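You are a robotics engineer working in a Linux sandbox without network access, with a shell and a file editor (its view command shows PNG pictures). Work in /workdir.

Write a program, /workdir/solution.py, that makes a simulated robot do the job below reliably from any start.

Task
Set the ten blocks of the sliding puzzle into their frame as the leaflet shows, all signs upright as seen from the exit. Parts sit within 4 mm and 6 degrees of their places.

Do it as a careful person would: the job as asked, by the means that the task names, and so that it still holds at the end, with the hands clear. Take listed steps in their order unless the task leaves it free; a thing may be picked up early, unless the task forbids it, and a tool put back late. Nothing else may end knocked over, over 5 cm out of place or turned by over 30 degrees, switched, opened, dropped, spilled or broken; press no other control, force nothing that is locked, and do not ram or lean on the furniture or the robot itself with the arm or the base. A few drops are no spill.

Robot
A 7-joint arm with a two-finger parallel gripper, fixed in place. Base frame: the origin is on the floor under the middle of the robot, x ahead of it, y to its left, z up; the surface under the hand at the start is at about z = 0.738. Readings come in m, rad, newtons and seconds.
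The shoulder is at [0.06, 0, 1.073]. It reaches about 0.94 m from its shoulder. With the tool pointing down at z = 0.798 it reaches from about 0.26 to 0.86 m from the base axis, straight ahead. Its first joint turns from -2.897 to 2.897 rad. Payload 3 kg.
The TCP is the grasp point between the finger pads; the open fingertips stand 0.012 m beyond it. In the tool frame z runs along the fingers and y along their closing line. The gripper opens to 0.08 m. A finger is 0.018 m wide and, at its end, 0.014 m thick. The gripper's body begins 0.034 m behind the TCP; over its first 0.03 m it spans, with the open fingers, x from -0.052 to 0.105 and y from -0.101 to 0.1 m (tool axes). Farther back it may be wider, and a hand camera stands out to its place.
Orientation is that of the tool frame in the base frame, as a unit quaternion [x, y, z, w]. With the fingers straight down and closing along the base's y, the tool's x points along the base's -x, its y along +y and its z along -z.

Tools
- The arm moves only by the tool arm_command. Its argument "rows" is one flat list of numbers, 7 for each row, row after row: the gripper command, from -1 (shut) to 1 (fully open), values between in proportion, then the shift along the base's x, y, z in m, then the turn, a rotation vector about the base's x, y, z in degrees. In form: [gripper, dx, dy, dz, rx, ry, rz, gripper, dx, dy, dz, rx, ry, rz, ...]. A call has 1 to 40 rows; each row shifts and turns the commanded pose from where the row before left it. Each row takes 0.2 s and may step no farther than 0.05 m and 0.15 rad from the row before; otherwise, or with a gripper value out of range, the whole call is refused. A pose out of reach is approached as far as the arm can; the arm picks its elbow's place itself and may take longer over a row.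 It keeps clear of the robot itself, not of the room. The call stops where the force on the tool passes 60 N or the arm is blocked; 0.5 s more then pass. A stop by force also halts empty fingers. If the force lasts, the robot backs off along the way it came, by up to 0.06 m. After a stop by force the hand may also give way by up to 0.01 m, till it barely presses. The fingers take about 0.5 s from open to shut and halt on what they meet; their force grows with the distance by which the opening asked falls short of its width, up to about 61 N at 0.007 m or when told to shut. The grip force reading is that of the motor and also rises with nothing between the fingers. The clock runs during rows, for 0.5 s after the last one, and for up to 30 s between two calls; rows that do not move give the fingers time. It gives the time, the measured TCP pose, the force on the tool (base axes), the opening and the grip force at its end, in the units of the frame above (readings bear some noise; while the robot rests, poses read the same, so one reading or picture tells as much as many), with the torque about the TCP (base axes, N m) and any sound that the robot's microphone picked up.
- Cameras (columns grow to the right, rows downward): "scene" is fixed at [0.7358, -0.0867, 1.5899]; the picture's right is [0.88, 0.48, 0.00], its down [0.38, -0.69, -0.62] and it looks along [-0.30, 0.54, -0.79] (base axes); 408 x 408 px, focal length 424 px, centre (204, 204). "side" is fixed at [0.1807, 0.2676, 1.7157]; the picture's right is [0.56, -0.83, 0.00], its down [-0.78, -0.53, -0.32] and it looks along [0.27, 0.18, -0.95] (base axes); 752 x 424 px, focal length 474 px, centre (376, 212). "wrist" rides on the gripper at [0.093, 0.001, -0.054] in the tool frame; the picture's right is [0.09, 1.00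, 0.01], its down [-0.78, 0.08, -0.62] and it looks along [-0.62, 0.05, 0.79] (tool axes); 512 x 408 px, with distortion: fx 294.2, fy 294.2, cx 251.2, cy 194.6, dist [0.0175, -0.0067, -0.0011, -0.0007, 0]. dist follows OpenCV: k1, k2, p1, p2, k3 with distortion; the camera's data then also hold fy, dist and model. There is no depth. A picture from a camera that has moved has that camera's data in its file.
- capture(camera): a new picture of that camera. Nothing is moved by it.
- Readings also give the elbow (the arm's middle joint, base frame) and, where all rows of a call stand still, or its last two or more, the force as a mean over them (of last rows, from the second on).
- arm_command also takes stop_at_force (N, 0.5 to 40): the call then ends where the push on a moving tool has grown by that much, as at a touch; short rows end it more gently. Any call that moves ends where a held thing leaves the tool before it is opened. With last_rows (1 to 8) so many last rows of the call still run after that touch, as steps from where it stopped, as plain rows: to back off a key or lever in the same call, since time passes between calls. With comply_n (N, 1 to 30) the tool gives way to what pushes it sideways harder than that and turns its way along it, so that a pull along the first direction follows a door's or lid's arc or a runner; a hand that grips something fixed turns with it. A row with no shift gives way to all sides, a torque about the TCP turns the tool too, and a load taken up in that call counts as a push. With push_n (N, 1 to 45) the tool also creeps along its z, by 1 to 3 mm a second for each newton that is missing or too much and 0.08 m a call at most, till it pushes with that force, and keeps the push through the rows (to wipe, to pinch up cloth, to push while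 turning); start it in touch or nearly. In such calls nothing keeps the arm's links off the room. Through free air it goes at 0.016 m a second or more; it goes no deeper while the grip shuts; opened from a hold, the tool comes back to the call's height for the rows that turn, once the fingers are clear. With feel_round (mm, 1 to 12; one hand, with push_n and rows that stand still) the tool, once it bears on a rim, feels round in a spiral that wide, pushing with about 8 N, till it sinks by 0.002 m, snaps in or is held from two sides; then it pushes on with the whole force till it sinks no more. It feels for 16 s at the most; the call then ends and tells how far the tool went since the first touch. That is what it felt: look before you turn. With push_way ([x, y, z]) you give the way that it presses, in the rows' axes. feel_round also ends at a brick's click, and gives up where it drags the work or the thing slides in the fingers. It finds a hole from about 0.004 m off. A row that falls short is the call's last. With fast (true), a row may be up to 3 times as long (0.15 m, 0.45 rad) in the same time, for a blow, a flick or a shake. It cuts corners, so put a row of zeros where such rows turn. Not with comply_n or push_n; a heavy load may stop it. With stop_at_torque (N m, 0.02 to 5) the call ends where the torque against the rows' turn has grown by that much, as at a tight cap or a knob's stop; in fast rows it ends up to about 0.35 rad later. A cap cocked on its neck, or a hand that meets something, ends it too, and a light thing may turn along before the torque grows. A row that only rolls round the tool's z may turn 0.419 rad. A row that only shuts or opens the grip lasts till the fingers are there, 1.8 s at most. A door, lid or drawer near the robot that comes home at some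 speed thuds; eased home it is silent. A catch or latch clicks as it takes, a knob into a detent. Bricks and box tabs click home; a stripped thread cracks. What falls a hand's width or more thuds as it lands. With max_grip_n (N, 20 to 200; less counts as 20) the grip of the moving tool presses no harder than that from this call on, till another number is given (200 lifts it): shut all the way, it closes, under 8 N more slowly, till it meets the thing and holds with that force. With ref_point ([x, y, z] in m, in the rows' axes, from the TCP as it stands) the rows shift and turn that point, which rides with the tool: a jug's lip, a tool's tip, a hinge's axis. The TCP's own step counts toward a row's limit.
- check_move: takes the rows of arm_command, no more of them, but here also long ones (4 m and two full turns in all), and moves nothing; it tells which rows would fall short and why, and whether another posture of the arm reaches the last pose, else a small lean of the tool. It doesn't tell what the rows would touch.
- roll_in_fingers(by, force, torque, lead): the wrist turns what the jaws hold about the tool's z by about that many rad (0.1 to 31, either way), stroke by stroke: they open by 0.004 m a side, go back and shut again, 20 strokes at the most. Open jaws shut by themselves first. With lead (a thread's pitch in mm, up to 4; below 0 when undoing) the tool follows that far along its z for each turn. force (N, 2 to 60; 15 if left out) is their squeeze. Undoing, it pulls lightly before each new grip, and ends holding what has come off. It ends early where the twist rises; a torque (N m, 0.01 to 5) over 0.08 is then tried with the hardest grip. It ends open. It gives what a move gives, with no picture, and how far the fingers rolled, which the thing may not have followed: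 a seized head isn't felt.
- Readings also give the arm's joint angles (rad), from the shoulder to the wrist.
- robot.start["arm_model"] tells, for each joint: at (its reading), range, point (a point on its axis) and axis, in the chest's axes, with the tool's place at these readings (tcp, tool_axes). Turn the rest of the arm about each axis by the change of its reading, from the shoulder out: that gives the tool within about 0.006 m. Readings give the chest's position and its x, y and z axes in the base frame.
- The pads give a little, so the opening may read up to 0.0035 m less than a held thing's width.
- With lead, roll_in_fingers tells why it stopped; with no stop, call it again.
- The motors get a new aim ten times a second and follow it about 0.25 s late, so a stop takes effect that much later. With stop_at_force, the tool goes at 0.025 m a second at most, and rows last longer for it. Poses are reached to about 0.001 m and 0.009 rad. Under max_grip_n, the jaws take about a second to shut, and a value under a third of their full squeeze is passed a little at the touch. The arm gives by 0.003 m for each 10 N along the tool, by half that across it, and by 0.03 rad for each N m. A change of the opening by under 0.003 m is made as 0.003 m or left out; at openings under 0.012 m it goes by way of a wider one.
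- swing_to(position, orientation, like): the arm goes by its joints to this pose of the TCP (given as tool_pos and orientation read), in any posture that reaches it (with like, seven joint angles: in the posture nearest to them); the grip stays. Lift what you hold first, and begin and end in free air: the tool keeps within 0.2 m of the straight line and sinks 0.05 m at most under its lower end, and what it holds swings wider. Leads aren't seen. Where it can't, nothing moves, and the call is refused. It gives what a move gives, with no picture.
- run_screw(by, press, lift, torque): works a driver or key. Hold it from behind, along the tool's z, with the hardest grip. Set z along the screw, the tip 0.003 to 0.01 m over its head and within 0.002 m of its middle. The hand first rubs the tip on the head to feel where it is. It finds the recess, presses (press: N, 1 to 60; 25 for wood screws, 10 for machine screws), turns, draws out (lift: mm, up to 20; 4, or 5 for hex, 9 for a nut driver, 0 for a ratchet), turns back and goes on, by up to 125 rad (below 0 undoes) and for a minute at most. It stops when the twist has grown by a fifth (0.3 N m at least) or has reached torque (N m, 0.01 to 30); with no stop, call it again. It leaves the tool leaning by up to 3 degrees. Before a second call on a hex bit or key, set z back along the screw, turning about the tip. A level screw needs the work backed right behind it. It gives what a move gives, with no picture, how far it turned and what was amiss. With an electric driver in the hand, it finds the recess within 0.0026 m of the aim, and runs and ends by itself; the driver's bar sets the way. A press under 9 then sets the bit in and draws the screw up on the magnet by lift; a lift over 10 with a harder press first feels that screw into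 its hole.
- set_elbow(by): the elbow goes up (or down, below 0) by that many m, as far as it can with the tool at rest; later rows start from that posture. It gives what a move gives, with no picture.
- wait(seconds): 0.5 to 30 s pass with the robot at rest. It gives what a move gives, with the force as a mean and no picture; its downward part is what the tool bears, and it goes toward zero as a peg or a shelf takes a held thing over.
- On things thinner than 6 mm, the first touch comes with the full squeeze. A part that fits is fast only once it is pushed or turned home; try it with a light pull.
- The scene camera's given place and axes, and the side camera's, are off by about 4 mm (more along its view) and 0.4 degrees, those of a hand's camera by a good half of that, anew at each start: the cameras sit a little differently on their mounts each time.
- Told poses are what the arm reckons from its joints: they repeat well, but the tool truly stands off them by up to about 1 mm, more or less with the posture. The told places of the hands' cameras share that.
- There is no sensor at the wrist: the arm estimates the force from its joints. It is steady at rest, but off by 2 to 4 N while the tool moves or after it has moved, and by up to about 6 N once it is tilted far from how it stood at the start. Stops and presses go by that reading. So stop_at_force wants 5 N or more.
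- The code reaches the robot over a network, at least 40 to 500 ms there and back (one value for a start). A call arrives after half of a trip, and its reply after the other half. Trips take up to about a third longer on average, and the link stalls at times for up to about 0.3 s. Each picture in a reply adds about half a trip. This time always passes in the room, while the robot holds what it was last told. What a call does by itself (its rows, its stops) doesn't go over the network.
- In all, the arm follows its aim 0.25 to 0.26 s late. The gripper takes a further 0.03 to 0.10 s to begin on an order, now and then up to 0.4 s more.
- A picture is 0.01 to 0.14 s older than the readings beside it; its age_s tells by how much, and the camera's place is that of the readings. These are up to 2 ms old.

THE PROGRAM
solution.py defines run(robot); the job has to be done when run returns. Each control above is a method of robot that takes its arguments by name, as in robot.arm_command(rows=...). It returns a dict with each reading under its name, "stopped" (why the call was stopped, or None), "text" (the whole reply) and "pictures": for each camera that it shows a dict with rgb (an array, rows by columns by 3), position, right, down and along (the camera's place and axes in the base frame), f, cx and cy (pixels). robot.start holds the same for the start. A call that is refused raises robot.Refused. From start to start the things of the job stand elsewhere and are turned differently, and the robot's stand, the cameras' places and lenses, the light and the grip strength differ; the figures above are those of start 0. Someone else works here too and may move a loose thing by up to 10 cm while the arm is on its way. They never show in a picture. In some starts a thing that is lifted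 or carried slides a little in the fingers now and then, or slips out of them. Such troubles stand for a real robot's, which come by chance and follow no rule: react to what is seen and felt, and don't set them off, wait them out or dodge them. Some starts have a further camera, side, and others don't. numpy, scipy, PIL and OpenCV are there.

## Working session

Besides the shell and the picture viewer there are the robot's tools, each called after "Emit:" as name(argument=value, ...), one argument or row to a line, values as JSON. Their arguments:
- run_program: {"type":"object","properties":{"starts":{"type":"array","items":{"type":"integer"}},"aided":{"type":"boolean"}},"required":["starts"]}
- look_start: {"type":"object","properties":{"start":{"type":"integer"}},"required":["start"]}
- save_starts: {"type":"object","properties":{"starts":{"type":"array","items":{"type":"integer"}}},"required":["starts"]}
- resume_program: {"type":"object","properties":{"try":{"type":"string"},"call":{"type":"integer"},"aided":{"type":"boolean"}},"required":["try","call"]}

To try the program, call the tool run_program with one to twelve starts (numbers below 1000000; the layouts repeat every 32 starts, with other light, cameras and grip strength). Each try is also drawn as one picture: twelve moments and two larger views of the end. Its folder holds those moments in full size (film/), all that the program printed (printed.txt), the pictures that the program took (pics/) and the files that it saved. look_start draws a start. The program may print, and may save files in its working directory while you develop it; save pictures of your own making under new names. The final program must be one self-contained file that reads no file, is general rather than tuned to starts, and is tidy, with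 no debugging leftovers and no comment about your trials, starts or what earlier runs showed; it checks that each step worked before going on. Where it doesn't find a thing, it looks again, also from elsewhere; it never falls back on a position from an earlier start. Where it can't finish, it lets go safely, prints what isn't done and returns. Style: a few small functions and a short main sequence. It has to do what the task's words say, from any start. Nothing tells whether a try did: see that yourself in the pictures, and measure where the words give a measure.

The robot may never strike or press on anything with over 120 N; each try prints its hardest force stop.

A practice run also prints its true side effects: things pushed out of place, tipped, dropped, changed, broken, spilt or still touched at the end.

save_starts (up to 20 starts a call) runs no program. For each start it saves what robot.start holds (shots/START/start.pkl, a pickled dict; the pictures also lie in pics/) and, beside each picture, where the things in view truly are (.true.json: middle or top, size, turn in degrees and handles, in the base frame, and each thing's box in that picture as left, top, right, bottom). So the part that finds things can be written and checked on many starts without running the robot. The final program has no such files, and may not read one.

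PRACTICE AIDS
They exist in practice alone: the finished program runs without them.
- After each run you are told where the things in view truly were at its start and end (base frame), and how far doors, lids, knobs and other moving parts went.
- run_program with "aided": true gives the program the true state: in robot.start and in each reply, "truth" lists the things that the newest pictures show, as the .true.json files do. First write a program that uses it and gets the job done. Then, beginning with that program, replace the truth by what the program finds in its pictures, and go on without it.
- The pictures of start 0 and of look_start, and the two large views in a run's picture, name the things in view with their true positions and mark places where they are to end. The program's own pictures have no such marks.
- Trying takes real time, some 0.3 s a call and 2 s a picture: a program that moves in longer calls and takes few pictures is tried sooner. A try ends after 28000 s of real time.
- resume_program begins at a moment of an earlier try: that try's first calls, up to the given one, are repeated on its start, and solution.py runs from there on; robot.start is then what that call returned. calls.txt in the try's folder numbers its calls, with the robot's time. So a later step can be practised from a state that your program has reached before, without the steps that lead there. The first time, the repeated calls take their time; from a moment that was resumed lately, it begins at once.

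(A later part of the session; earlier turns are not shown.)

```bash
cd /workdir && cat src/c_room.py src/d_arm.py src/e_scene.py
```

```text
# ---------------------------------------------------------------- what else stands in the room

def leaflet_pose(x, y, yaw, lean, table):
    """The leaflet's axes: from the middle of its foot, x to the right, y up the sheet, z out of it."""
    return level_pose(x, y, table, yaw) @ pose(turn=(np.pi / 2 - lean, 0, 0))


@functools.cache
def leaflet_pattern(step):
    """Points on and round the leaflet, so many millimetres apart, and their brightness."""
    points = lattice(np.arange(-240, 241), np.arange(-20, 321), [0]).reshape(481, 341, 3)
    on_sheet = (np.abs(points[..., :2] * MM - (0, LEAFLET[1] / 2)) < LEAFLET / 2).all(-1)
    shades = np.where(on_sheet, 1.0, 0.62)
    for x, y, half_width, half_height, shade in LEAFLET_PICTURES:
        shades[norm((points[..., :2] - (x, y)) / (half_width, half_height)) < 1] = shade
    return points[::step, ::step].reshape(-1, 3) * MM, cv2.blur(shades, (step, step))[::step, ::step].ravel()


def leaflet_match(views, points, shades):
    """Correlation of the leaflet's pattern with the views; `points` may hold many placings of the pattern."""
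    total, weight = 0.0, 0.2
    for view in views:
        pixels = view.project(points)
        used = view.inside(pixels) & (sample(view.own, pixels) == 0)
        count = used.sum(-1, keepdims=True) + 1e-9
        seen, expected = [(values - (values * used).sum(-1, keepdims=True) / count) * used
                          for values in (sample(view.soft, pixels), shades)]
        share = np.maximum(used.mean(-1) - 0.2, 0) / 0.8
        total = total + share * (seen * expected).sum(-1) / (norm(seen) * norm(expected) + 1e-9)
        weight = weight + share
    return total / weight


def find_leaflet(views, middle, table):
    """The leaning leaflet as a box, and how well it matches."""
    places = lattice(np.arange(-0.7, 0.7, 0.025) + middle[0], np.arange(-0.7, 0.7, 0.025) + middle[1],
                     np.arange(-60, 61, 12) * DEG)
    places = places[(norm(places[:, :2] - middle[:2]) < 0.7) & (norm(places[:, :2]) > 0.5)]
    places[:, 2] += np.arctan2(places[:, 1], places[:, 0]) - np.pi / 2
    points, shades = leaflet_pattern(24)
    scores = np.concatenate([
        leaflet_match(views, np.array([apply(leaflet_pose(*at, LEAFLET_LEAN, table), points) for at in some]), shades)
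        for some in np.array_split(places, 30)])
    points, shades = leaflet_pattern(8)

    def mismatch(numbers):
        unusual = 0.1 * (numbers[3] - LEAFLET_LEAN) ** 2 + 0.5 * (numbers[4] - 1) ** 2
        return unusual - leaflet_match(views, apply(leaflet_pose(*numbers[:4], table), points * numbers[4]), shades)

    guesses = [np.r_[places[index], LEAFLET_LEAN, 1] for index in np.argsort(-scores)[:3]]
    best = min((descend(mismatch, guess, [0.015, 0.015, 0.08, 0.05, 0.03]) for guess in guesses), key=mismatch)
    half = np.r_[LEAFLET / 2 * best[4], 0.04]
    return (leaflet_pose(*best[:4], table) @ pose((0, half[1], -half[2])), half), -mismatch(best)


def leaflet_foot(leaflet):
    """Level axes on the table, from the middle of the leaflet's foot: x to the right, y away."""
    return level_pose(*apply(leaflet[0], leaflet[1] * (0, -1, 1)), yaw_of(leaflet[0]))


def find_wall(views, leaflet, side):
    """The wall to one side of the leaflet as a box, from the dark crease along its foot, and a score up to 1."""
    origin = leaflet_foot(leaflet)
    lines = [origin @ level_pose(side * distance, -0.2, 0, turn)
             for distance, turn in lattice(np.arange(0.15, 0.8, 0.005), np.arange(-30, 31, 1.5) * DEG)]
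    pattern = lattice((-0.025, 0, 0.025), np.linspace(-0.25, 0.25, 30), [0])
    points = np.array([apply(line, pattern) for line in lines]).reshape(len(lines), 3, -1, 3)
    total, weight = 0.0, 10.0
    for view in views:
        pixels = view.project(points)
        covered = np.maximum(view.own, view.outline_mask([leaflet]))
        used = (view.inside(pixels) & (sample(covered, pixels) == 0)).all(1)
        left, crease, right = sample(view.soft, pixels).transpose(1, 0, 2)
        depth = np.clip((np.minimum(left, right) / (crease + 1e-3) - 1) / 0.08, -0.3, 1)
        total = total + (depth * used * sample(view.masks["grey"], pixels[:, 1])).sum(-1)
        weight = weight + used.sum(-1)
    best = np.argmax(total / weight)
    return (lines[best] @ pose((side * 0.5, 0, 0)), np.array([0.505, 2.0, 2.0])), (total / weight)[best]


def find_dish(views, middle, table):
    """The dish as a drum (x, y, radius, top), or None."""
    ground = square_grid(0.7, 4 * MM) + (*middle[:2], table + DISH_HEIGHT)
    total, weight = 0.0, 0.01
    for view in views:
        pixels = view.project(ground)
        used = view.inside(pixels) * (1 - sample(view.own, pixels))
        total = total + used * sample(view.masks["dish"] + view.masks["blue"] + view.masks["green"], pixels)
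        weight = weight + used
    depth = ndimage.distance_transform_edt(ndimage.binary_fill_holes(total / weight > 0.5)) * 4 * MM
    return (*ground[peak_of(depth)][:2], depth.max() + 5 * MM, table + DISH_HEIGHT) if depth.max() > 0.055 else None


def ring_scores(view, ground, known):
    """Over a level grid: how clearly a thin dark ring as wide as a glass lies round each point."""
    pixels = view.project(ground)
    used = view.inside(pixels) & (sample(np.maximum(view.own, view.outline_mask(known)), pixels) == 0)
    image = np.log(sample(view.bright, np.clip(pixels, 0, view.size - 1)) + 0.1)
    xx, xy, yy = [ndimage.gaussian_filter(image, 1.1, order) for order in ((2, 0), (1, 1), (0, 2))]
    lines = (xx - yy + 2j * xy) * (xx + yy > 0) * used
    lines /= np.abs(lines) + 0.01
    kernel = square_grid(0.03, norm(ground[0, 1] - ground[0, 0])) @ (1, 1j, 0)
    scores = []
    for radius in np.arange(21, 26.5) * MM:
        ring = np.exp(-((np.abs(kernel) - radius) / MM) ** 2)
        ring = ring / ring.sum() * np.exp(2j * np.angle(kernel))
        scores.append(sum(cv2.filter2D(np.float32(part(lines)), -1, part(ring)) for part in (np.real, np.imag)))
    return np.max(scores, 0)


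def find_glasses(views, middle, table, known):
    """The glasses as drums (x, y, radius, top), from the dark rings of their rims."""
    ground = square_grid(0.5, 1.25 * MM) + (*middle[:2], table + GLASS_HEIGHT)
    scores = np.max([ring_scores(view, ground, known) for view in views], 0)
    glasses = []
    while scores.max() > GLASS_MATCH:
        spot = ground[peak_of(scores)]
        glasses.append((*spot[:2], GLASS_RADIUS + 3 * MM, table + GLASS_HEIGHT + 9 * MM))
        scores[norm(ground - spot) < 0.045] = 0
    return glasses


# ---------------------------------------------------------------- the arm

def tool_pose(position, yaw, tilt=0.0):
    """Fingers down, with the camera looking along the yaw. A tilt above 0 lowers the camera's side."""
    return level_pose(*position, yaw) @ pose(turn=(0, np.pi - tilt, 0))


def bearing_of(point):
    return np.arctan2(point[1] - SHOULDER[1], point[0] - SHOULDER[0])


def posture_of(tool):
    """A tool pose as position, lean and yaw, the yaw counted the way round that the wrist can turn."""
    lean = unit(np.cross((0, 0, -1), tool[:3, 2])) * np.arccos(np.clip(-tool[2, 2], -1, 1))
    x, y = -(pose(turn=-lean) @ tool)[:2, 0]
    easiest = bearing_of(tool[:3, 3]) + WRIST_MIDDLE
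    return np.r_[tool[:3, 3], lean[:2], easiest + wrap(np.arctan2(y, x) - easiest)]


def poses_between(start, end, step, turn):
    """Evenly spaced tool poses after the start, up to the end."""
    first, last = posture_of(start), posture_of(end)
    count = int(max(norm(last[:3] - first[:3]) / step, norm(last[3:] - first[3:]) / turn)) + 1
    return [pose(row[:3], (*row[3:5], 0)) @ tool_pose((0, 0, 0), row[5])
            for row in np.linspace(first, last, count + 1)[1:]]


def wrist_of(tool):
    """The pose of the arm's wrist: x towards the shoulder, z along the tool."""
    behind, along = apply(tool, (0, 0, -0.21)), tool[:3, 2]
    aside = unit(np.cross(along, SHOULDER - behind))
    back = np.cross(aside, along)
    return np.r_[np.c_[back, aside, along, behind + 0.088 * back], [[0, 0, 0, 1]]]


def stretch_of(tool):
    return norm(wrist_of(tool)[:3, 3] - SHOULDER)


def in_reach(tool, spare=0.0):
    """Whether the arm reaches a tool pose, with an angle to spare at the wrist's last joint."""
    twist = posture_of(tool)[5] - bearing_of(tool[:3, 3]) - WRIST_MIDDLE
    return STRETCH[0] < stretch_of(tool) < STRETCH[1] and abs(twist) < WRIST_RANGE - spare


@functools.cache
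def finger_points(opening):
    return surface_points(finger_boxes(opening), 0.01)


def rows_through(start, poses, opening):
    """Command rows. The robot takes shifts in tenths of a millimetre, so they join points on that grid."""
    rows = []
    for before, after in zip([start, *poses], poses):
        shift = after[:3, 3].round(4) - before[:3, 3].round(4)
        rows += [opening / WIDEST * 2 - 1, *shift, *turn_between(before, after) / DEG]
    return [float(number) for number in rows]


class Arm:
    """Moves the tool through poses, and keeps track of the pose and opening last asked for."""

    def __init__(self, robot):
        self.robot, self.reading = robot, robot.start
        self.aim, self.opening = self.tool, WIDEST
        self.camera = np.linalg.inv(self.tool) @ camera_pose(robot.start["pictures"]["wrist"])
        lens = self.camera @ pose((0, 0, -0.013)), np.array([0.018, 0.018, 0.016])
        self.shell = np.r_[surface_points([*((pose(at), np.array(half)) for at, half in HAND), lens], 0.02),
                           np.linspace(lens[0][:3, 3], (0.03, 0, -0.08), 5)]

    @property
    def tool(self):
        return pose(self.reading["tool_pos"], Rotation.from_quat(self.reading["orientation"]).as_rotvec())

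    @property
    def width(self):
        return self.reading["gripper_width"]

    def bulk(self, tool):
        """Points on the hand, its camera and the wrist, without the fingers."""
        return np.r_[apply(tool, self.shell), apply(wrist_of(tool), lattice(*FOREARM))]

    def can_follow(self, poses):
        steps = [step for pair in zip([self.aim, *poses], poses) for step in poses_between(*pair, 0.3, 0.7)]
        try:
            return "would fall short" not in self.robot.check_move(rows=rows_through(self.aim, steps, self.opening))
        except self.robot.Refused:
            return False

    def follow(self, poses, step=0.03, **options):
        """Move through the poses in rows of the given length. Tells whether the tool got there."""
        steps = [at for pair in zip([self.aim, *poses], poses) for at in poses_between(*pair, step, 0.11)]
        for first in range(0, len(steps), 40):
            some = steps[first:first + 40]
            try:
                self.reading = self.robot.arm_command(rows=rows_through(self.aim, some, self.opening), **options)
            except self.robot.Refused as refusal:
                raise Mishap(f"a move was refused ({refusal})") from refusal
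            short = norm((self.tool - some[-1])[:3, 3]) > 3 * MM or norm(turn_between(self.tool, some[-1])) > 0.03
            if self.reading["stopped"] or short:
                self.aim = self.tool
                return False
            self.aim = some[-1]
        if not options:
            drift = pose(0.2 * (self.tool - self.aim)[:3, 3] + self.aim[:3, 3], 0.2 * turn_between(self.aim, self.tool))
            self.aim = drift @ shifted(self.aim, -self.aim[:3, 3])
        return True

    def feel(self, poses, step=2 * MM, force=8):
        """Move gently, and stop at a touch."""
        return self.follow(poses, step, stop_at_force=force)

    def set_fingers(self, opening):
        self.opening = min(opening, WIDEST)
        self.follow([self.aim], max_grip_n=GRIP_FORCE)


# ---------------------------------------------------------------- what is known of the scene

class Scene:
    """The table and the things on it, as last seen."""

    def __init__(self, arm):
        self.arm, self.tool_seen = arm, arm.tool
        self.colours, self.grey, self.mount = dict(COLOURS), None, np.eye(4)
        self.table, self.middle, self.ground = ROUGH_TABLE, None, None
        self.leaflet, self.walls, self.dish, self.glasses = [], [], [], []
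        self.frame, self.frame_home, self.blocks, self.held = None, None, [], None
        self.last_had, self.setbacks, self.pushes = arm.aim[:3, 3], [], []
        self.sways = itertools.cycle((0, 20, -20))

    def view(self):
        picture = self.arm.robot.capture(camera="wrist")["pictures"]["wrist"]
        if self.grey is None:
            self.grey = grey_of(picture["rgb"])
        self.tool_seen = camera_pose(picture) @ np.linalg.inv(self.arm.camera)
        fingers = [(self.tool_seen @ matrix, half) for matrix, half in finger_boxes(self.arm.width)]
        return View(picture, self.grey, self.colours, self.mount, fingers)

    def hold(self, block):
        """Note that a block, posed as in the last view, is in the fingers."""
        self.held = replace(block, pose=np.linalg.inv(self.tool_seen) @ block.pose)

    def carried(self, tool):
        return replace(self.held, pose=tool @ self.held.pose)

    def tool_for(self, place):
        """The tool pose that gives the held block this pose."""
        return place @ np.linalg.inv(self.held.pose)

    def solids(self, *without):
        bodies = [body for body in (self.frame, *self.blocks) if body and body not in without]
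        return [*self.leaflet, *(box for body in bodies for box in body.solids())]

    def screens(self, *without):
        return self.solids(*without) + ([self.carried(self.tool_seen).box] if self.held else [])

    def distance(self, points, *without):
        """How far each point is from the nearest thing on or beside the table."""
        drums = [drum_distance(drum, points) for drum in self.dish + self.glasses]
        boxes = [box_distance(box, points) for box in self.solids(*without) + self.walls]
        return np.min([np.ones(points.shape[:-1]), *drums, *boxes], 0)

    def clearance(self, points, *without):
        return min(self.distance(points, *without).min(), points[:, 2].min() - self.table)

    def label(self):
        """The yellow label at the frame's exit, as a box."""
        return self.frame.pose @ pose(LABEL[0] * self.frame.scale), LABEL[1] * self.frame.scale

    def slot_pose(self, slot):
        at = np.array([slot[1] * PITCH, slot[2] * PITCH, FLOOR + (BLOCK_HEIGHT - RIM) / 2])
        return self.frame.pose @ pose(at * self.frame.scale)

    def block_for(self, slot):
        """A block as it is to lie in the slot."""
        return Body(slot[0], self.slot_pose(slot), self.frame.scale)

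    def known(self, kind):
        return [block for block in self.blocks if block.kind == kind and block.sure]

    def doubtful(self):
        return [block for block in self.blocks if not block.sure]

    def missing(self):
        in_hand = self.held and self.held.kind
        return [kind for kind, count in COUNT.items() if len(self.known(kind)) + (kind == in_hand) < count]

    def in_area(self, point):
        """Whether a point is in the part of the table before the leaflet where the work is done."""
        x, y, _ = unapply(leaflet_foot(self.leaflet[0]), point)
        return -0.5 < x < 0.38 and -0.65 < y < 0

    def block_in(self, slot, tolerance=PLACED):
        place = self.slot_pose(slot)
        return next((block for block in self.known(slot[0]) if norm(block.centre - place[:3, 3]) < tolerance[0]
                     and norm(turn_between(block.pose, place)) < tolerance[1]), None)

    def placed(self):
        return list(filter(None, map(self.block_in, SLOTS)))

    def open_slots(self):
        return [slot for slot in SLOTS if not (self.frame and self.block_in(slot))]

    def loose(self, *kinds):
        placed = self.placed()
        return [block for kind in kinds for block in self.known(kind) if block not in placed]

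    def over_frame(self, point):
        return (np.abs(self.frame.local(point)) < HALF["frame"])[:2].all()

    def move_frame(self, frame):
        """Take a new pose of the frame; the blocks in it have gone along."""
        change = frame.pose @ np.linalg.inv(self.frame.pose)
        for block in self.blocks:
            if self.over_frame(block.centre):
                block.pose = change @ block.pose
        self.frame = frame


def learn_colour(scene, view, name, points):
    """Adapt a typical colour to how it looks at these points."""
    if len(points) > 8 and unit(view.eye - points[0])[2] > 0.65:
        seen = np.median(sample(view.rgb, view.project(points)), 0)
        seen *= np.mean(COLOURS[name]) / seen.mean()
        scene.colours[name] = 0.6 * np.array(scene.colours[name]) + 0.4 * seen


def learn_frame_colours(scene, view, frame, boxes):
    rail, along = HALF["frame"][0] - RAIL / 2, np.linspace(-0.05, 0.05, 20)
    for name, xs, z in (("frame", (-rail, rail), RIM), ("floor", (-0.03, 0, 0.03), FLOOR)):
        points = frame.world(lattice(xs, along, [z - RIM / 2]))
        learn_colour(scene, view, name, points[view.shows(points, boxes)])


def locate_frame(scene, view, reach):
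    """Search a view for the frame round where it last was. Gives it, or None."""
    last = scene.frame or Body("frame", pose(scene.middle))
    frame, score = search_frame(view, last.centre, reach, scene.table, last.scale)
    if score < 0.25:
        return None
    boxes = [(frame.pose @ np.linalg.inv(last.pose) @ block.pose, block.box[1]) if scene.over_frame(block.centre)
             else block.box for block in scene.blocks]
    for reaches in ((8, 4), (3, 2, 1)):
        frame = fit(frame, [view], freedom(scale=0 if last.sure else 0.05), boxes, reaches)
        if score > 0.5 and not last.sure:
            learn_frame_colours(scene, view, frame, boxes)
    evidence = exit_evidence(view, frame, boxes)
    if evidence + 0.2 * bool(scene.frame) * (frame.pose[:3, 0] @ last.pose[:3, 0]) < 0:
        frame = frame.changed([0, 0, 0, 0, 0, np.pi, 0])
    found = frame.outline_match > 0.6 and frame.spread < MM and (scene.frame or abs(evidence) > 0.25)
    return replace(frame, sure=last.sure) if found else None


def frame_in_place(scene, view):
    """Whether the frame is still about where it was measured, as far as the view shows it."""
    boxes = scene.screens(scene.frame)
    if len(edge_stations(view, scene.frame, boxes)[0]) < 25:
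        return True
    frame = fit(scene.frame, [view], freedom(0.2 * MM, yaw=0.003), boxes)
    dev("  frame", scene.frame.local(frame.centre)[:2].round(4) * 1000, (turn_between(scene.frame.pose, frame.pose) / DEG)[2], frame.outline_match, len(edge_stations(view, scene.frame, boxes)[0]))  #DEV
    return frame.outline_match > 0.55 and norm(frame.centre - scene.frame.centre) < 3 * MM


def top_behind(scene, view, spot):
    """The point of a flat block's top, on the table or in the frame, that the view has in line with a spot."""
    in_frame, on_table = [view.on_plane(view.project(spot), UP * (scene.table + height * scene.frame.scale))
                          for height in (FLOOR + BLOCK_HEIGHT, BLOCK_HEIGHT)]
    return in_frame if scene.over_frame(in_frame) else on_table


def recognise(scene, view, kind, top):
    """The block that lies flat with its top near a point, or None."""
    for reach in (16 * MM, 32 * MM):
        block = search_sign(view, kind, pose(top), reach, scene.frame.scale)
        block = fit(block, [view], freedom(), scene.screens(*scene.doubtful()), (2, 1, 1))
        if lies_flat(scene, view, block):
            return replace(block, sure=True)
    return None


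def leaning_fits(block, views, boxes, reaches):
    """Fits that begin with the block leaning to each of its sides, its sign staying where it is."""
    to_sign = pose(UP * block.box[1][2])
    poses = [block.pose @ to_sign @ pose(turn=np.multiply(axis, 18 * DEG)) @ np.linalg.inv(to_sign)
             for axis in ((1, 0, 0), (-1, 0, 0), (0, 1, 0), (0, -1, 0))]
    return [fit(replace(block, pose=at), views, freedom(height=0.01, lean=0.2), boxes, reaches) for at in poses]


def lies_flat(scene, view, block, *without):
    """Whether a block fitted as lying flat matches the view, better than a leaning one, and cuts into nothing."""
    without = *without, *scene.doubtful()
    matches = block.sign_match > GOOD_SIGN + 0.15 * max(0, 0.7 - block.outline_match)
    room = scene.distance(surface_points([block.box], 0.01), *without).min()
    if not (matches and room > -2.5 * MM and resting(scene, block)):
        return False
    if block.sign_match > 0.96 or block.match > 1.85:
        return True
    return all(other.sign_match < block.sign_match + 0.03 or other.pose[2, 2] > np.cos(6 * DEG)
               for other in leaning_fits(block, [view], scene.screens(*without), (4, 2, 1, 1)))


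def recheck(scene, view, block):
    """Measure a block anew if the view shows it well, and forget it if it is not there."""
    rim = lattice(np.linspace(-1, 1, 7), np.linspace(-1, 1, 7), [1])
    paint = block.world(rim[np.abs(rim[:, :2]).max(1) == 1] * (HALF[block.kind] - (3 * MM, 3 * MM, 0)))
    others, steepness = scene.screens(block), unit(view.eye - block.centre)[2]
    shown = paint[view.shows(paint, others, 0)]
    if len(shown) < 0.7 * len(paint) or steepness < 0.5:
        return
    there = sample(view.masks[block.kind], view.project(shown)).mean() > 0.5
    close = view.pixel_size(block.centre) / steepness < 1.1 * MM
    if there and block.sure and (covered(scene, view, block) or not (close and resting(scene, block))):
        return
    seen = fit(block, [view], freedom(), others, (4, 2, 1))
    unmoved = block.sure and seen.outline_match > 0.7 and norm(seen.centre - block.centre) < 1.5 * MM
    if lies_flat(scene, view, seen, block):
        block.pose, block.sure = seen.pose, True
        learn_colour(scene, view, block.kind, shown if there else [])
    elif not unmoved and (not there or (steepness > 0.7 and seen.sign_match)):
        scene.blocks.remove(block)


def covered(scene, view, block):
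    """Whether the colour of another, missing block shows on a block's top."""
    top = view.project(block.world(lattice(*[np.linspace(-0.9, 0.9, 12)] * 2, [1]) * HALF[block.kind]))
    return any(sample(view.masks[kind], top).mean() > 0.1 for kind in scene.missing() if kind != block.kind)


def resting(scene, block):
    """Whether a block lies sign up on the table or on the frame's floor."""
    base = scene.table + (FLOOR * scene.over_frame(block.centre) + BLOCK_HEIGHT / 2) * block.scale
    return block.level and abs(block.centre[2] - base) < 2 * MM


def unexplained(scene, view, kind, *without):
    """Points, at the height of a block's top, where the view shows its colour though no known thing is there."""
    height, known = scene.table + BLOCK_HEIGHT * scene.frame.scale, scene.screens(scene.frame, *without)
    for spot in colour_spots(view, kind, height, scene.frame.scale, [scene.label(), *known]):
        if not screened(view.eye, spot[None], known, MM)[0] and scene.in_area(spot):
            yield top_behind(scene, view, spot)


def notice(scene, view):
    """Bring the list of blocks up to date with a view. A patch of colour that is not made out gets a stand-in."""
    for block in sorted(scene.blocks, key=lambda block: block.sure):
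        recheck(scene, view, block)
    for kind in COUNT:
        for top in unexplained(scene, view, kind, *scene.doubtful()):
            scene.blocks += filter(None, [recognise(scene, view, kind, top)])
    for kind in scene.missing():
        for top in unexplained(scene, view, kind, *(block for block in scene.blocks if block.kind != kind)):
            if kind in ("red", "yellow") or all(drum_distance(dish, top) > 0.01 for dish in scene.dish):
                scene.blocks.append(Body(kind, pose(top - UP * BLOCK_HEIGHT / 2), scene.frame.scale))
    scene.blocks = [block for block in scene.blocks if block.sure or (block.kind in scene.missing() and all(
        box_distance(other.box, block.centre) > 5 * MM for other in scene.known(block.kind)))]


def silhouette_gains(scene, view, block):
    """For each pixel near a block, +1 where it shows its colour, 0 where it is dark or may be hidden, else -1."""
    near = view.outline_mask([(block.pose, np.full(3, norm(block.box[1]) + 0.015))])
    alike = [other.box for other in scene.known(block.kind)] + [scene.label()] * (block.kind == "yellow")
    alike = view.outline_mask([*view.hand, *scene.leaflet, *alike])
    coloured = ndimage.binary_opening(view.masks[block.kind] * near * ~alike, iterations=2)
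    coloured = ndimage.binary_fill_holes(ndimage.binary_closing(coloured, iterations=5))
    hiding = view.outline_mask([*view.hand, *scene.screens(scene.frame, block)])
    return np.select([coloured, alike, hiding | (view.bright < 0.3)], [1.0, 0.0, -0.2], -1.0)


def poses_by_silhouette(scene, views, block):
    """Poses in which a block would cover its colour in the views."""
    gains = [silhouette_gains(scene, view, block) for view in views]
    running = [np.cumsum(gain, 1) for gain in gains]
    rays = [(view.eye, unit(view.rays(np.argwhere(gain > 0).mean(0)[::-1])))
            for view, gain in zip(views, gains) if (gain > 0).sum() > 100]
    if len(rays) < 2:
        return []
    middle = least_squares(lambda at: np.ravel([np.cross(at - eye, ray) for eye, ray in rays]), block.centre).x

    def mismatch(numbers):
        corners = box_corners((pose(numbers[:3], numbers[3:]), block.box[1]))
        sunk = max(0, scene.table - corners[:, 2].min()) / MM
        return 20 * sunk ** 2 - sum(sum_within(sums, view.project(corners)) for view, sums in zip(views, running))

    guesses = sorted((np.r_[middle, turn] for turn in Rotation.random(400, random_state=0).as_rotvec()), key=mismatch)
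    best = min((descend(mismatch, guess, [4 * MM] * 3 + [0.2] * 3) for guess in guesses[:10]), key=mismatch)
    return [pose(best[:3], best[3:]) @ pose(turn=turn) for turn in Rotation.create_group("O").as_rotvec()
            if np.abs(np.abs(pose(turn=turn)[:3, :3]) @ block.box[1] - block.box[1]).max() < 8 * MM]


def fit_tumbled(scene, views, block):
    """A block that lies any way round, from a view from above and others from the sides; or None."""
    others, free = scene.screens(*scene.doubtful()), freedom(height=0.01, lean=0.2)
    fits = [fit(replace(block, pose=at), views, free, others, (5, 3, 1))
            for at in poses_by_silhouette(scene, views, block)]
    for height in (0.03, 0.04, 0.05):
        top = views[0].on_plane(views[0].project(block.centre), UP * (scene.table + height))
        flat = search_sign(views[0], block.kind, pose(top), 25 * MM, block.scale)
        fits += leaning_fits(flat, views, others, (8, 5, 3, 1))

    def merit(seen):
        """A sign that no view shows has to be on a face that is turned away from them."""
        facing = max(unit(view.eye - seen.centre) @ seen.pose[:3, 2] for view in views)
        return seen.outline_match + (seen.sign_match / 2 if seen.sign_match > 0.65 else -0.2 * facing)

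    best = fit(max(fits, key=merit), views, free, others, (2, 1, 1))
    return replace(best, sure=True) if best.outline_match > 0.75 or best.match > 1.45 else None
```

```bash
cd /workdir && cat src/f_plan.py src/g_act.py
```

```text
# ---------------------------------------------------------------- planning

@dataclass
class Grip:
    """A tool pose in a block's axes, with the block's width between the fingers and how far down they reach."""
    pose: np.ndarray
    width: float
    depth: float
    cost: float
    opening: float = WIDEST


@dataclass
class Move:
    """Bring a body to the goal, which is a slot or a free place. A grip of no width draws it by its top."""
    body: Body
    grip: Grip
    goal: np.ndarray
    cost: float
    slot: tuple = None


def upper_axes(block):
    """The quarter turn of a block's axes that has z nearest to the vertical, and the half sizes along them."""
    turns = [pose(turn=np.multiply(turn, np.pi / 2))
             for turn in ((0, 0, 0), (1, 0, 0), (-1, 0, 0), (0, 1, 0), (0, -1, 0), (2, 0, 0))]
    turn = max(turns, key=lambda turn: (block.pose @ turn)[2, 2])
    return turn, np.abs(block.box[1] @ turn[:3, :3])


def grips_of(block, skews=(0,)):
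    """The ways to hold a block by its upper part. A skew is an angle between the pads and its faces."""
    axes, half = upper_axes(block)
    grips = []
    for side, tilt, shift, depth, skew in itertools.product(
            range(4), np.arange(-48, 25, 8) * DEG, (0, -0.55, 0.55), GRIP_DEPTHS * block.scale, skews):
        length, width = half[side % 2], 2 * half[1 - side % 2] / np.cos(skew) + 0.018 * abs(np.tan(skew))
        if (shift and length < 0.02) or width > WIDEST - 6 * MM:
            continue
        lowest = 0.012 * np.cos(tilt) + 0.009 * abs(np.sin(tilt))
        tool = tool_pose((-0.005 * np.sin(tilt), 0, half[2] - depth + lowest), 0, tilt)
        tool = axes @ level_pose(0, 0, 0, side * np.pi / 2) @ level_pose(shift * length, 0, 0, skew) @ tool
        cost = (12 if tilt > 0 else 5) * (tilt + 2 * DEG) ** 2 + abs(shift) + (8 * MM / depth) ** 2 + 20 * abs(skew)
        grips.append(Grip(tool, width, depth, cost))
    return grips


def hand_cost(scene, tool, block):
    """How awkward a tool pose is for the arm and the hand's body; infinite where it can't be."""
    if not (in_reach(tool, 5 * DEG) and in_reach(shifted(tool, UP * CARRY), 5 * DEG)):
        return np.inf
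    room = scene.clearance(scene.arm.bulk(tool), block)
    if room < 5 * MM:
        return np.inf
    setbacks = sum(norm((tool - bad)[:2, 3]) < 0.02 and norm(turn_between(tool, bad)) < 0.2 for bad in scene.setbacks)
    return 4 * max(0, 1 - room / 0.022) ** 2 + max(0, stretch_of(tool) - 0.68) / 0.02 + setbacks ** 2


def finger_room(scene, tool, opening, block):
    return scene.clearance(apply(tool, finger_points(round(opening, 3))), block)


def grips_to_take(scene, block, grips):
    """Those grips with which the block can be taken from where it lies."""
    usable = []
    for grip in grips:
        tool = block.pose @ grip.pose
        for gap, cost in ((7 * MM, 0), (4 * MM, 0.5), (2.5 * MM, 2)) if in_reach(tool) else ():
            opening = min(grip.width + 2 * gap, WIDEST)
            if finger_room(scene, tool, opening, block) > gap / 4 + MM / 2:
                usable.append(replace(grip, opening=opening, cost=grip.cost + cost + hand_cost(scene, tool, block)))
                break
    return sorted((grip for grip in usable if grip.cost < np.inf), key=lambda grip: grip.cost)


def grips_to_leave(scene, block, goal, grips, enough):
    """Those grips with which the block can be left at the goal, if need be with the fingers over its neighbours."""
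    usable = []
    for grip in grips:
        for drop in (0, grip.depth + 1.3 * MM) if grip.depth < 8 * MM else (0,):
            tool = shifted(goal @ grip.pose, UP * drop)
            if len(usable) < enough and in_reach(tool) and finger_room(scene, tool, grip.width + RELEASE, block) > MM:
                cost = grip.cost + hand_cost(scene, tool, block) + 4 * (drop > 0)
                usable += [replace(grip, cost=cost)] * bool(cost < np.inf)
                break
    return sorted(usable, key=lambda grip: grip.cost)


def free_spots(scene, count, near, *without):
    """Roomy points of the table that are easy to reach, the best first."""
    spots = square_grid(0.4, 0.015).reshape(-1, 3) + (*scene.middle[:2], scene.table + 5 * MM)
    spots = spots[scene.ground.find_simplex(spots[:, :2]) >= 0]
    merit = (3 * np.minimum(scene.distance(spots, *without), 0.065) - 0.05 * norm(spots - near)
             + 0.5 * np.minimum(scene.distance(spots + UP * 0.05, scene.frame, *scene.blocks), 0.13)
             - np.maximum(np.abs(norm((spots - SHOULDER)[:, :2]) - 0.57) - 0.13, 0))
    chosen = []
    for _ in range(count):
        chosen.append(spots[np.argmax(merit)] - UP * 5 * MM)
        merit[norm(spots - chosen[-1]) < 0.06] = -1
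    return chosen


def toppling_attitudes(block):
    """How to turn a tumbled block when setting it down, so that it topples a quarter turn towards sign up."""
    axes, _ = upper_axes(block)
    if axes[2, 2] > 0.5:
        return []
    hinge = np.cross(axes[2, :3], UP) if axes[2, 2] > -0.5 else np.eye(3)[np.argmax(HALF[block.kind])]
    return [pose(turn=way * hinge * 70 * DEG) @ axes.T for way in (1, -1)[:1 + (axes[2, 2] < -0.5)]]


def plan_set_aside(scene, block, grips, later_grips=None):
    """The best move of a block to a free place, from which one of the later grips can take it again; or None."""
    axes, moves = upper_axes(block)[0], []
    spots = free_spots(scene, 4, block.centre, *[block] * bool(later_grips))
    for attitudes, spot in itertools.product((toppling_attitudes(block), [axes.T]), spots):
        for attitude, turn in itertools.product(attitudes, np.arange(-180, 180, 30) * DEG):
            height = np.abs(attitude[2, :3]) @ block.box[1]
            goal = pose(spot + UP * height, UP * (yaw_of(block.pose @ axes) + turn)) @ attitude
            downward = [grip for grip in grips if (goal @ grip.pose)[2, 2] < -0.6]
            now = grips_to_leave(scene, block, goal, downward[:16], 2)
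            later = grips_to_leave(scene, block, goal, later_grips[:8], 1) if now and later_grips else now
            if later:
                moves.append(Move(block, now[0], goal, now[0].cost + later[0].cost + 0.2 * abs(turn) + 3))
        if moves:
            return min(moves, key=lambda move: move.cost)
    return None


def any_grips(scene, block):
    """Grips that can take the block: square ones if there are any, else askew."""
    return (grips_to_take(scene, block, grips_of(block))
            or grips_to_take(scene, block, grips_of(block, np.r_[-30, -20, -10, 10, 20, 30] * DEG)))


def grips_for_slot(scene, slot, enough):
    """The grips with which a block could be left in the slot."""
    block = scene.block_for(slot)
    return grips_to_leave(scene, block, block.pose, sorted(grips_of(block), key=lambda grip: grip.cost), enough)


def moves_to_slot(scene, blocks, slot):
    """Moves that bring one of the blocks into the slot, or to where it can be gripped well for that."""
    goal = scene.slot_pose(slot)
    moves = [Move(block, grip, goal, grip.cost, slot) for block in blocks
             for grip in grips_to_leave(scene, block, goal, grips_to_take(scene, block, grips_of(block)), 30)[:1]]
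    ideal = grips_to_leave(scene, blocks[0], goal, sorted(grips_of(blocks[0]), key=lambda grip: grip.cost), 30)
    if ideal and all(move.cost > ideal[0].cost + 3.5 for move in moves):
        moves += [plan_set_aside(scene, block, any_grips(scene, block), ideal) for block in blocks]
    return [move for move in moves if move]


def filling_cost(scene, shift, slots):
    """How awkward it would be to fill the slots in turn with the frame shifted and no loose blocks about."""
    trial, cost = copy.copy(scene), 0.0
    trial.frame = replace(scene.frame, pose=shifted(scene.frame.pose, shift))
    for slot in slots:
        trial.blocks = [trial.block_for(other) for other in SLOTS[:SLOTS.index(slot)]]
        cost += min([grip.cost for grip in grips_for_slot(trial, slot, 2)], default=HOPELESS)
    return cost


def rail_grips(frame):
    """The ways to hold the frame by the exit's rail or by a side rail near it."""
    x, y, z = (HALF["frame"] - (RAIL / 2, RAIL / 2, 0)) * frame.scale
    return [Grip(tool_pose((*at, z + 0.006 + 0.009 * abs(np.sin(tilt))), yaw + turn, tilt), RAIL * frame.scale, 6 * MM,
                 5 * tilt ** 2 + abs(at[0]) / x)
            for at, yaw in (((0, -y), 0), ((x, -y / 2), np.pi / 2), ((-x, -y / 2), np.pi / 2))
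            for turn in (0, np.pi) for tilt in np.arange(-32, 17, 8) * DEG]


def sliding_cost(scene, shift, slots):
    """The filling cost after a slide of the frame: more if loose blocks are in its way, infinite if other things."""
    outline = surface_points([scene.frame.box], 0.015) + shift
    if scene.distance(outline, scene.frame, *scene.blocks).min() < 5 * MM:
        return np.inf
    return filling_cost(scene, shift, slots) + 2 * (scene.distance(outline, scene.frame, *scene.placed()).min() < 0)


def plan_slide(scene, slots):
    """A short slide of the frame that makes the slots easier to reach, or a move that makes way for it; or None."""
    shifts = [(scene.frame_home - scene.frame.centre) * (1, 1, 0) + FRAME_LEEWAY * pose(turn=UP * way)[:3, 0]
              for way in np.arange(0, 360, 22.5) * DEG]
    costs = [sliding_cost(scene, shift, slots) for shift in shifts]
    if min(costs) > filling_cost(scene, np.zeros(3), slots) - HOPELESS / 2:
        return None
    goal = shifted(scene.frame.pose, shifts[np.argmin(costs)])
    for block in scene.loose(*COUNT):
        if box_distance((goal, scene.frame.box[1]), surface_points([block.box], 0.01)).min() < 5 * MM:
            return plan_set_aside(scene, block, any_grips(scene, block))
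    grips = grips_to_take(scene, scene.frame, rail_grips(scene.frame))
    grips = [grip for grip in grips if hand_cost(scene, goal @ grip.pose, scene.frame) < np.inf]
    return Move(scene.frame, grips[0], goal, grips[0].cost) if grips else None


def plan_draw(scene, block):
    """A stroke with the shut fingers on a hemmed-in block that draws it to where there is more room; or None."""
    outline = surface_points([block.box], 5 * MM)
    outline = outline[outline[:, 2] > outline[:, 2].min() + 4 * MM]
    moves = []
    for way in yaw_of(scene.frame.pose) + np.arange(0, 360, 22.5) * DEG:
        shifts = np.arange(0, 31, 3)[:, None] * MM * pose(turn=UP * way)[:3, 0]
        shifts = list(itertools.takewhile(lambda shift: scene.distance(outline + shift, block).min() > -2 * MM, shifts))
        for turn, tilt in itertools.product((-90, 90), (0, -16, -32)) if len(shifts) > 2 else ():
            tool = tool_pose((0, 0, 0), way + turn * DEG, tilt * DEG)
            tips = apply(tool, finger_points(0))
            top = np.r_[block.centre[:2], outline[:, 2].max()] + shifts[1]
            tool = shifted(tool, top - tips[tips[:, 2] < tips[:, 2].min() + MM].mean(0))
            room = scene.distance(block.centre + shifts[-1], block, scene.frame)
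            moves.append(Move(block, Grip(np.linalg.inv(block.pose) @ tool, 0, 0, 0), shifted(block.pose, shifts[-1]),
                              hand_cost(scene, tool, block) - tilt / 16 - room / (4 * MM)))
    return min((move for move in moves if move.cost < np.inf), key=lambda move: move.cost, default=None)


def plan_move(scene, slot):
    """The next move towards filling a slot. Blocks that have tumbled or that lie in the way come first."""
    loose = scene.loose(*COUNT)
    strays = [block for block in loose if scene.over_frame(block.centre) or not resting(scene, block)]
    wanted = [block for block in scene.loose(slot[0]) if resting(scene, block)]
    wanted = [block for block in wanted if block in strays] or wanted
    moves = moves_to_slot(scene, wanted, slot) if wanted and set(strays) <= set(wanted) else []
    if moves:
        return min(moves, key=lambda move: move.cost)
    if not strays and (move := plan_slide(scene, scene.open_slots())):
        return move
    near = [*(block.centre for block in wanted + strays), scene.slot_pose(slot)[:3, 3]]
    close = [block for block in loose if any(0 < norm(block.centre - point) < 0.085 for point in near)]
    for block in sorted(strays, key=lambda block: -block.centre[2]) + close:
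        if move := plan_set_aside(scene, block, any_grips(scene, block)):
            return move
    for block in strays + wanted:
        if not any_grips(scene, block) and (move := plan_draw(scene, block)):
            return move
    raise Mishap(f"the hand can't bring a {slot[0]} block to its place")


def plan_push(scene, slot):
    """Start and end of a push with the shut fingers that brings a block lying near its slot home; or None."""
    block, place = scene.block_in(slot, NEARLY), scene.slot_pose(slot)
    if block is None or scene.block_in(slot, SNUG) or not resting(scene, block) or scene.pushes.count(slot) >= 3:
        return None
    offset, pushes = unapply(place, block.centre), []
    for axis, side, tilt, turn in itertools.product((0, 1), (-1, 1), np.arange(-32, 17, 16) * DEG, (0, np.pi)):
        outward, half = side * np.eye(3)[axis], block.box[1]
        protrusion = (unapply(place, box_corners(block.box)) @ outward).max() - half[axis]
        tool = tool_pose((0, 0, 0), axis * np.pi / 2 + turn, tilt)
        tips = apply(tool, finger_points(0))
        tips = tips[tips[:, 2] < tips[:, 2].min() + GRIP_DEPTHS[1]]
        home = (outward * (half[axis] - 0.8 * MM - (tips @ outward).min())
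                + UP * (half[2] - GRIP_DEPTHS[1] - tips[:, 2].min()))
        start, end = [place @ shifted(tool, home + outward * back) for back in (protrusion + 5 * MM, 0)]
        if protrusion > 1.5 * MM and finger_room(scene, start, 0, None) > MM:
            pushes.append((hand_cost(scene, end, None) + 5 * abs(tilt) - offset @ outward / MM, start, end))
    cost, start, end = min(pushes, key=lambda push: push[0], default=(np.inf, None, None))
    return (slot, start, end) if cost < np.inf else None


def travel_room(scene, tool):
    """The clearance of the whole hand, with what it holds."""
    points = [scene.arm.bulk(tool), apply(tool, finger_points(round(max(scene.arm.width, scene.arm.opening), 3)))]
    if scene.held:
        points.append(surface_points([scene.carried(tool).box], 0.015))
    return scene.clearance(np.concatenate(points))


def plan_route(scene, goal):
    """Poses that lead through free air to the goal, if need be higher up and nearer to the middle; or None."""
    start = scene.arm.aim
    least = min(10 * MM, travel_room(scene, start) - MM, travel_room(scene, goal) - MM)

    def drawn_back(tool, lift, share):
        position = tool[:3, 3] + share * (scene.middle - tool[:3, 3]) * (1, 1, 0) + UP * lift
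        swing = wrap(bearing_of(position) - bearing_of(tool[:3, 3]))
        return pose(position, UP * swing) @ shifted(tool, -tool[:3, 3])

    for lift, share in ((0, 0), (0.03, 0), (0.02, 0.3), (0.08, 0.1), (0.08, 0.5), (0.1, 1)):
        way = [drawn_back(start, lift, share), drawn_back(goal, lift, share), goal] if lift else [goal]
        steps = [at for pair in zip([start, *way], way) for at in poses_between(*pair, 0.02, 0.15)]
        if all(travel_room(scene, at) > least for at in steps) and scene.arm.can_follow(way):
            return way
    return None


# ---------------------------------------------------------------- looking round

def travel(scene, goal):
    """Bring the tool to a pose through free air."""
    way = plan_route(scene, goal)
    if way is None:
        raise Mishap("there is no clear way for the hand")
    if not scene.arm.follow(way):
        raise Mishap(f"the hand was stopped on its way: {scene.arm.reading['stopped']}")


def rise(scene):
    """Lift the hand straight up to where it, and what it holds, is above everything flat."""
    height = scene.table + BLOCK_HEIGHT + CARRY + 5 * MM + DANGLE * bool(scene.held and not scene.held.sure)
    if height > scene.arm.aim[2, 3] + MM:
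        scene.arm.follow([shifted(scene.arm.aim, UP * (height - scene.arm.aim[2, 3]))], 0.012)


def look_at(scene, target, distance, turn=0, tilt=-10):
    """Take a view of a point, with the hand turned and tilted as near to the given degrees as there is room for."""
    sight = apply(scene.arm.camera, unit(np.array([0, -0.2, 1])) * distance)
    changes = lattice(np.arange(-180, 180, 20), (0, -12, 12, 24), (0, 0.05, 0.1))
    for more_turn, more_tilt, higher in sorted(changes, key=lambda change: norm(change * (1, 2, 1000))):
        tool = tool_pose((0, 0, 0), bearing_of(target) + (turn + more_turn) * DEG, (tilt + more_tilt) * DEG)
        tool = shifted(tool, target - apply(tool, sight) + UP * higher)
        if in_reach(tool, 10 * DEG) and stretch_of(tool) < 0.69 and travel_room(scene, tool) > 0.03:
            way = plan_route(scene, tool)
            if way:
                scene.arm.follow(way)
                return scene.view()
    raise Mishap("there is no room to look from")


def first_views(scene, turn):
    """Find the leaflet, and look left and right from high in front of it to find the walls."""
    picture = scene.arm.robot.capture(camera="scene")["pictures"]["scene"]
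    fixed = View(picture, grey_of(picture["rgb"]), COLOURS)
    scene.middle = fixed.on_plane(fixed.middle, UP * scene.table)
    leaflet, match = find_leaflet([fixed], scene.middle, scene.table)
    if match > 0.4:
        scene.middle = apply(leaflet_foot(leaflet), (0, -0.25, 0))
    bearing = bearing_of(scene.middle)
    position = apply(level_pose(*SHOULDER[:2], scene.table, bearing), (0.52, 0, 0.32))
    views = []
    for aside in (0, 40, -40):
        travel(scene, tool_pose(position, bearing + (aside + turn) * DEG))
        views.append(scene.view())
    map_room(scene, [fixed, *views])
    return fixed, views


def map_room(scene, views):
    """Find the leaflet and the walls beside it."""
    leaflet, match = find_leaflet(views, scene.middle, scene.table)
    if match < 0.35:
        raise Mishap("the leaflet was not found")
    walls = [find_wall(views, leaflet, side) for side in (-1, 1)]
    scene.leaflet, scene.walls = [leaflet], [wall for wall, score in walls if score > 0.3]
    scene.middle = apply(leaflet_foot(leaflet), (0, -0.25, 0))


def sweep(scene, turn=0):
    """Views that cover the work area piece by piece."""
    foot = leaflet_foot(scene.leaflet[0])
    for x, y, aside in ((0.24, -0.1, -20), (0.2, -0.38, -10), (0, -0.5, 0), (-0.16, -0.4, 10), (-0.18, -0.14, 25)):
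        with contextlib.suppress(Mishap):
            yield look_at(scene, apply(foot, (x, y, 0)), 0.33, aside + turn, -14)


def find_frame(scene, views):
    for view in views:
        frame = locate_frame(scene, view, 0.4)
        if frame:
            return frame
    raise Mishap("the frame was not found")


def circle_frame(scene):
    """Close views of the frame from all round."""
    views = []
    for distance, turn, tilt in ((0.34, 0, -15), (0.17, -75, -10), (0.15, 0, 5), (0.15, 0, -25), (0.17, 85, -10),
                                 (0.2, 170, -15)):
        views.append(look_at(scene, scene.frame.centre, distance, turn, tilt))
        seen = locate_frame(scene, views[-1], 0.13)
        if seen and norm((seen.centre - scene.frame.centre)[:2]) > 0.012:
            scene.frame = seen
    return views


def calibrate(scene, views, table, doubt, reaches):
    """Settle the camera's mount, the table's height, the puzzle's scale and the places of its parts."""
    bodies = [scene.frame, *(block for block in scene.blocks if block.sure)]
    sightings = {body: sightings_of(body, views, scene.screens(body), reaches) for body in bodies}
    dev("sightings", [len(m) for m in sightings.values()])  #DEV
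    scene.mount, (scene.frame, *scene.blocks) = calibrate_mount(sightings, scene.frame, table, doubt)
    scene.table = scene.frame.world((0, 0, -RIM / 2))[2]
    for view in views:
        view.pose = view.told @ scene.mount


def touch_table(scene):
    """The table's height, by a light touch with the fingertips."""
    arm = scene.arm
    spot = free_spots(scene, 1, scene.frame.centre)[0]
    tool = tool_pose(spot + UP * 0.012, bearing_of(spot))
    arm.opening = 0.02
    travel(scene, shifted(tool, UP * CARRY))
    if not arm.feel([shifted(tool, UP * 0.01)], 4 * MM) or arm.feel([shifted(tool, -UP * 0.012)], 0.6 * MM, 6):
        raise Mishap("the table is not at the height where it was seen")
    height = arm.tool[2, 3] - 0.012
    arm.follow([shifted(tool, UP * CARRY)])
    arm.opening = WIDEST
    return height


def survey(scene, turn):
    """Learn where everything is, with the hand turned by so many degrees from its usual ways to look."""
    rise(scene)
    scene.arm.opening = WIDEST
    fixed, views = first_views(scene, turn)
    views += sweep(scene, turn)
    scene.frame = find_frame(scene, itertools.chain(views, sweep(scene, turn + 60)))
    scene.frame = fit(scene.frame, views, freedom(height=0.01, scale=0.05), (), (12, 8, 4, 2, 2))
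    scene.table = scene.frame.world((0, 0, -RIM / 2))[2]
    dev("rough", scene.table, scene.frame.scale, scene.frame.outline_match)  #DEV
    map_room(scene, [fixed, *views])
    scene.dish = list(filter(None, [find_dish([fixed, *views], scene.middle, scene.table)]))
    for view in views:
        notice(scene, view)
    scene.glasses = find_glasses(views, scene.middle, scene.table, scene.solids())
    views += circle_frame(scene)
    calibrate(scene, views, scene.table, 0.02, (8, 4, 2, 1))
    corners = [box_corners(body.box) for body in (scene.frame, *scene.blocks)]
    foot = apply(leaflet_foot(scene.leaflet[0]), lattice((-0.2, 0.2), (0, -0.3), [0]))
    scene.ground = Delaunay(np.concatenate([*corners, foot])[:, :2])
    calibrate(scene, views, touch_table(scene), 0.1 * MM, (3, 1.5, 1))
    scene.frame.sure, scene.frame_home, scene.last_had = True, scene.frame.centre, scene.middle


def look_at_frame(scene):
    """Measure the frame and what is in it from above, searching farther if it has been moved."""
    views = (look_at(scene, scene.frame.centre, far, turn, -24) for far, turn in ((0.21, 0), (0.34, 0), (0.3, 70)))
    for view in itertools.chain(views, sweep(scene)):
        frame = fit(scene.frame, [view], freedom(), scene.screens(scene.frame), (6, 3, 1.5, 1))
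        if frame.outline_match < 0.75 or frame.spread > 0.5 * MM:
            frame = locate_frame(scene, view, 0.2)
        if frame:
            if norm(frame.centre - scene.frame.centre) > 0.015:
                scene.frame_home = frame.centre
            scene.move_frame(frame)
            return notice(scene, view)
    raise Mishap("the frame was not found")


def examine(scene, block):
    """Look at a doubtful block from above and, unless that settles it, from all round."""
    views = [look_at(scene, block.centre, 0.19, 0, -24)]
    notice(scene, views[0])
    near = [other for other in scene.blocks if other.kind == block.kind and not other.sure
            and norm(other.centre - block.centre) < 0.05]
    if near:
        block = replace(block, pose=pose(np.mean([other.centre for other in near], 0)))
        views += [look_at(scene, block.centre, 0.17, turn, 5) for turn in np.add((-80, 45, 170), next(scene.sways))]
        scene.blocks = [other for other in scene.blocks if other not in near]
        scene.blocks += filter(None, [fit_tumbled(scene, views, block)])


def take_stock(scene):
    """Look round, first where a block was last had, till all are known or there is nowhere left to look."""
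    spot = np.r_[scene.last_had[:2], scene.table]
    views = itertools.chain((look_at(scene, at, 0.27, 0, -24) for at in (spot, scene.frame.centre)),
                            sweep(scene), sweep(scene, 70))
    examined = []
    while scene.missing():
        doubtful = [block for block in scene.doubtful() if all(norm(block.centre - at) > 0.025 for at in examined)]
        if doubtful:
            block = min(doubtful, key=lambda block: norm(block.centre - spot))
            examined.append(block.centre)
            dev("examine", block.kind, block.centre.round(3))  #DEV
            with contextlib.suppress(Mishap):
                examine(scene, block)
        elif view := next(views, None):
            dev("search", scene.missing())  #DEV
            notice(scene, view)
        else:
            break
```

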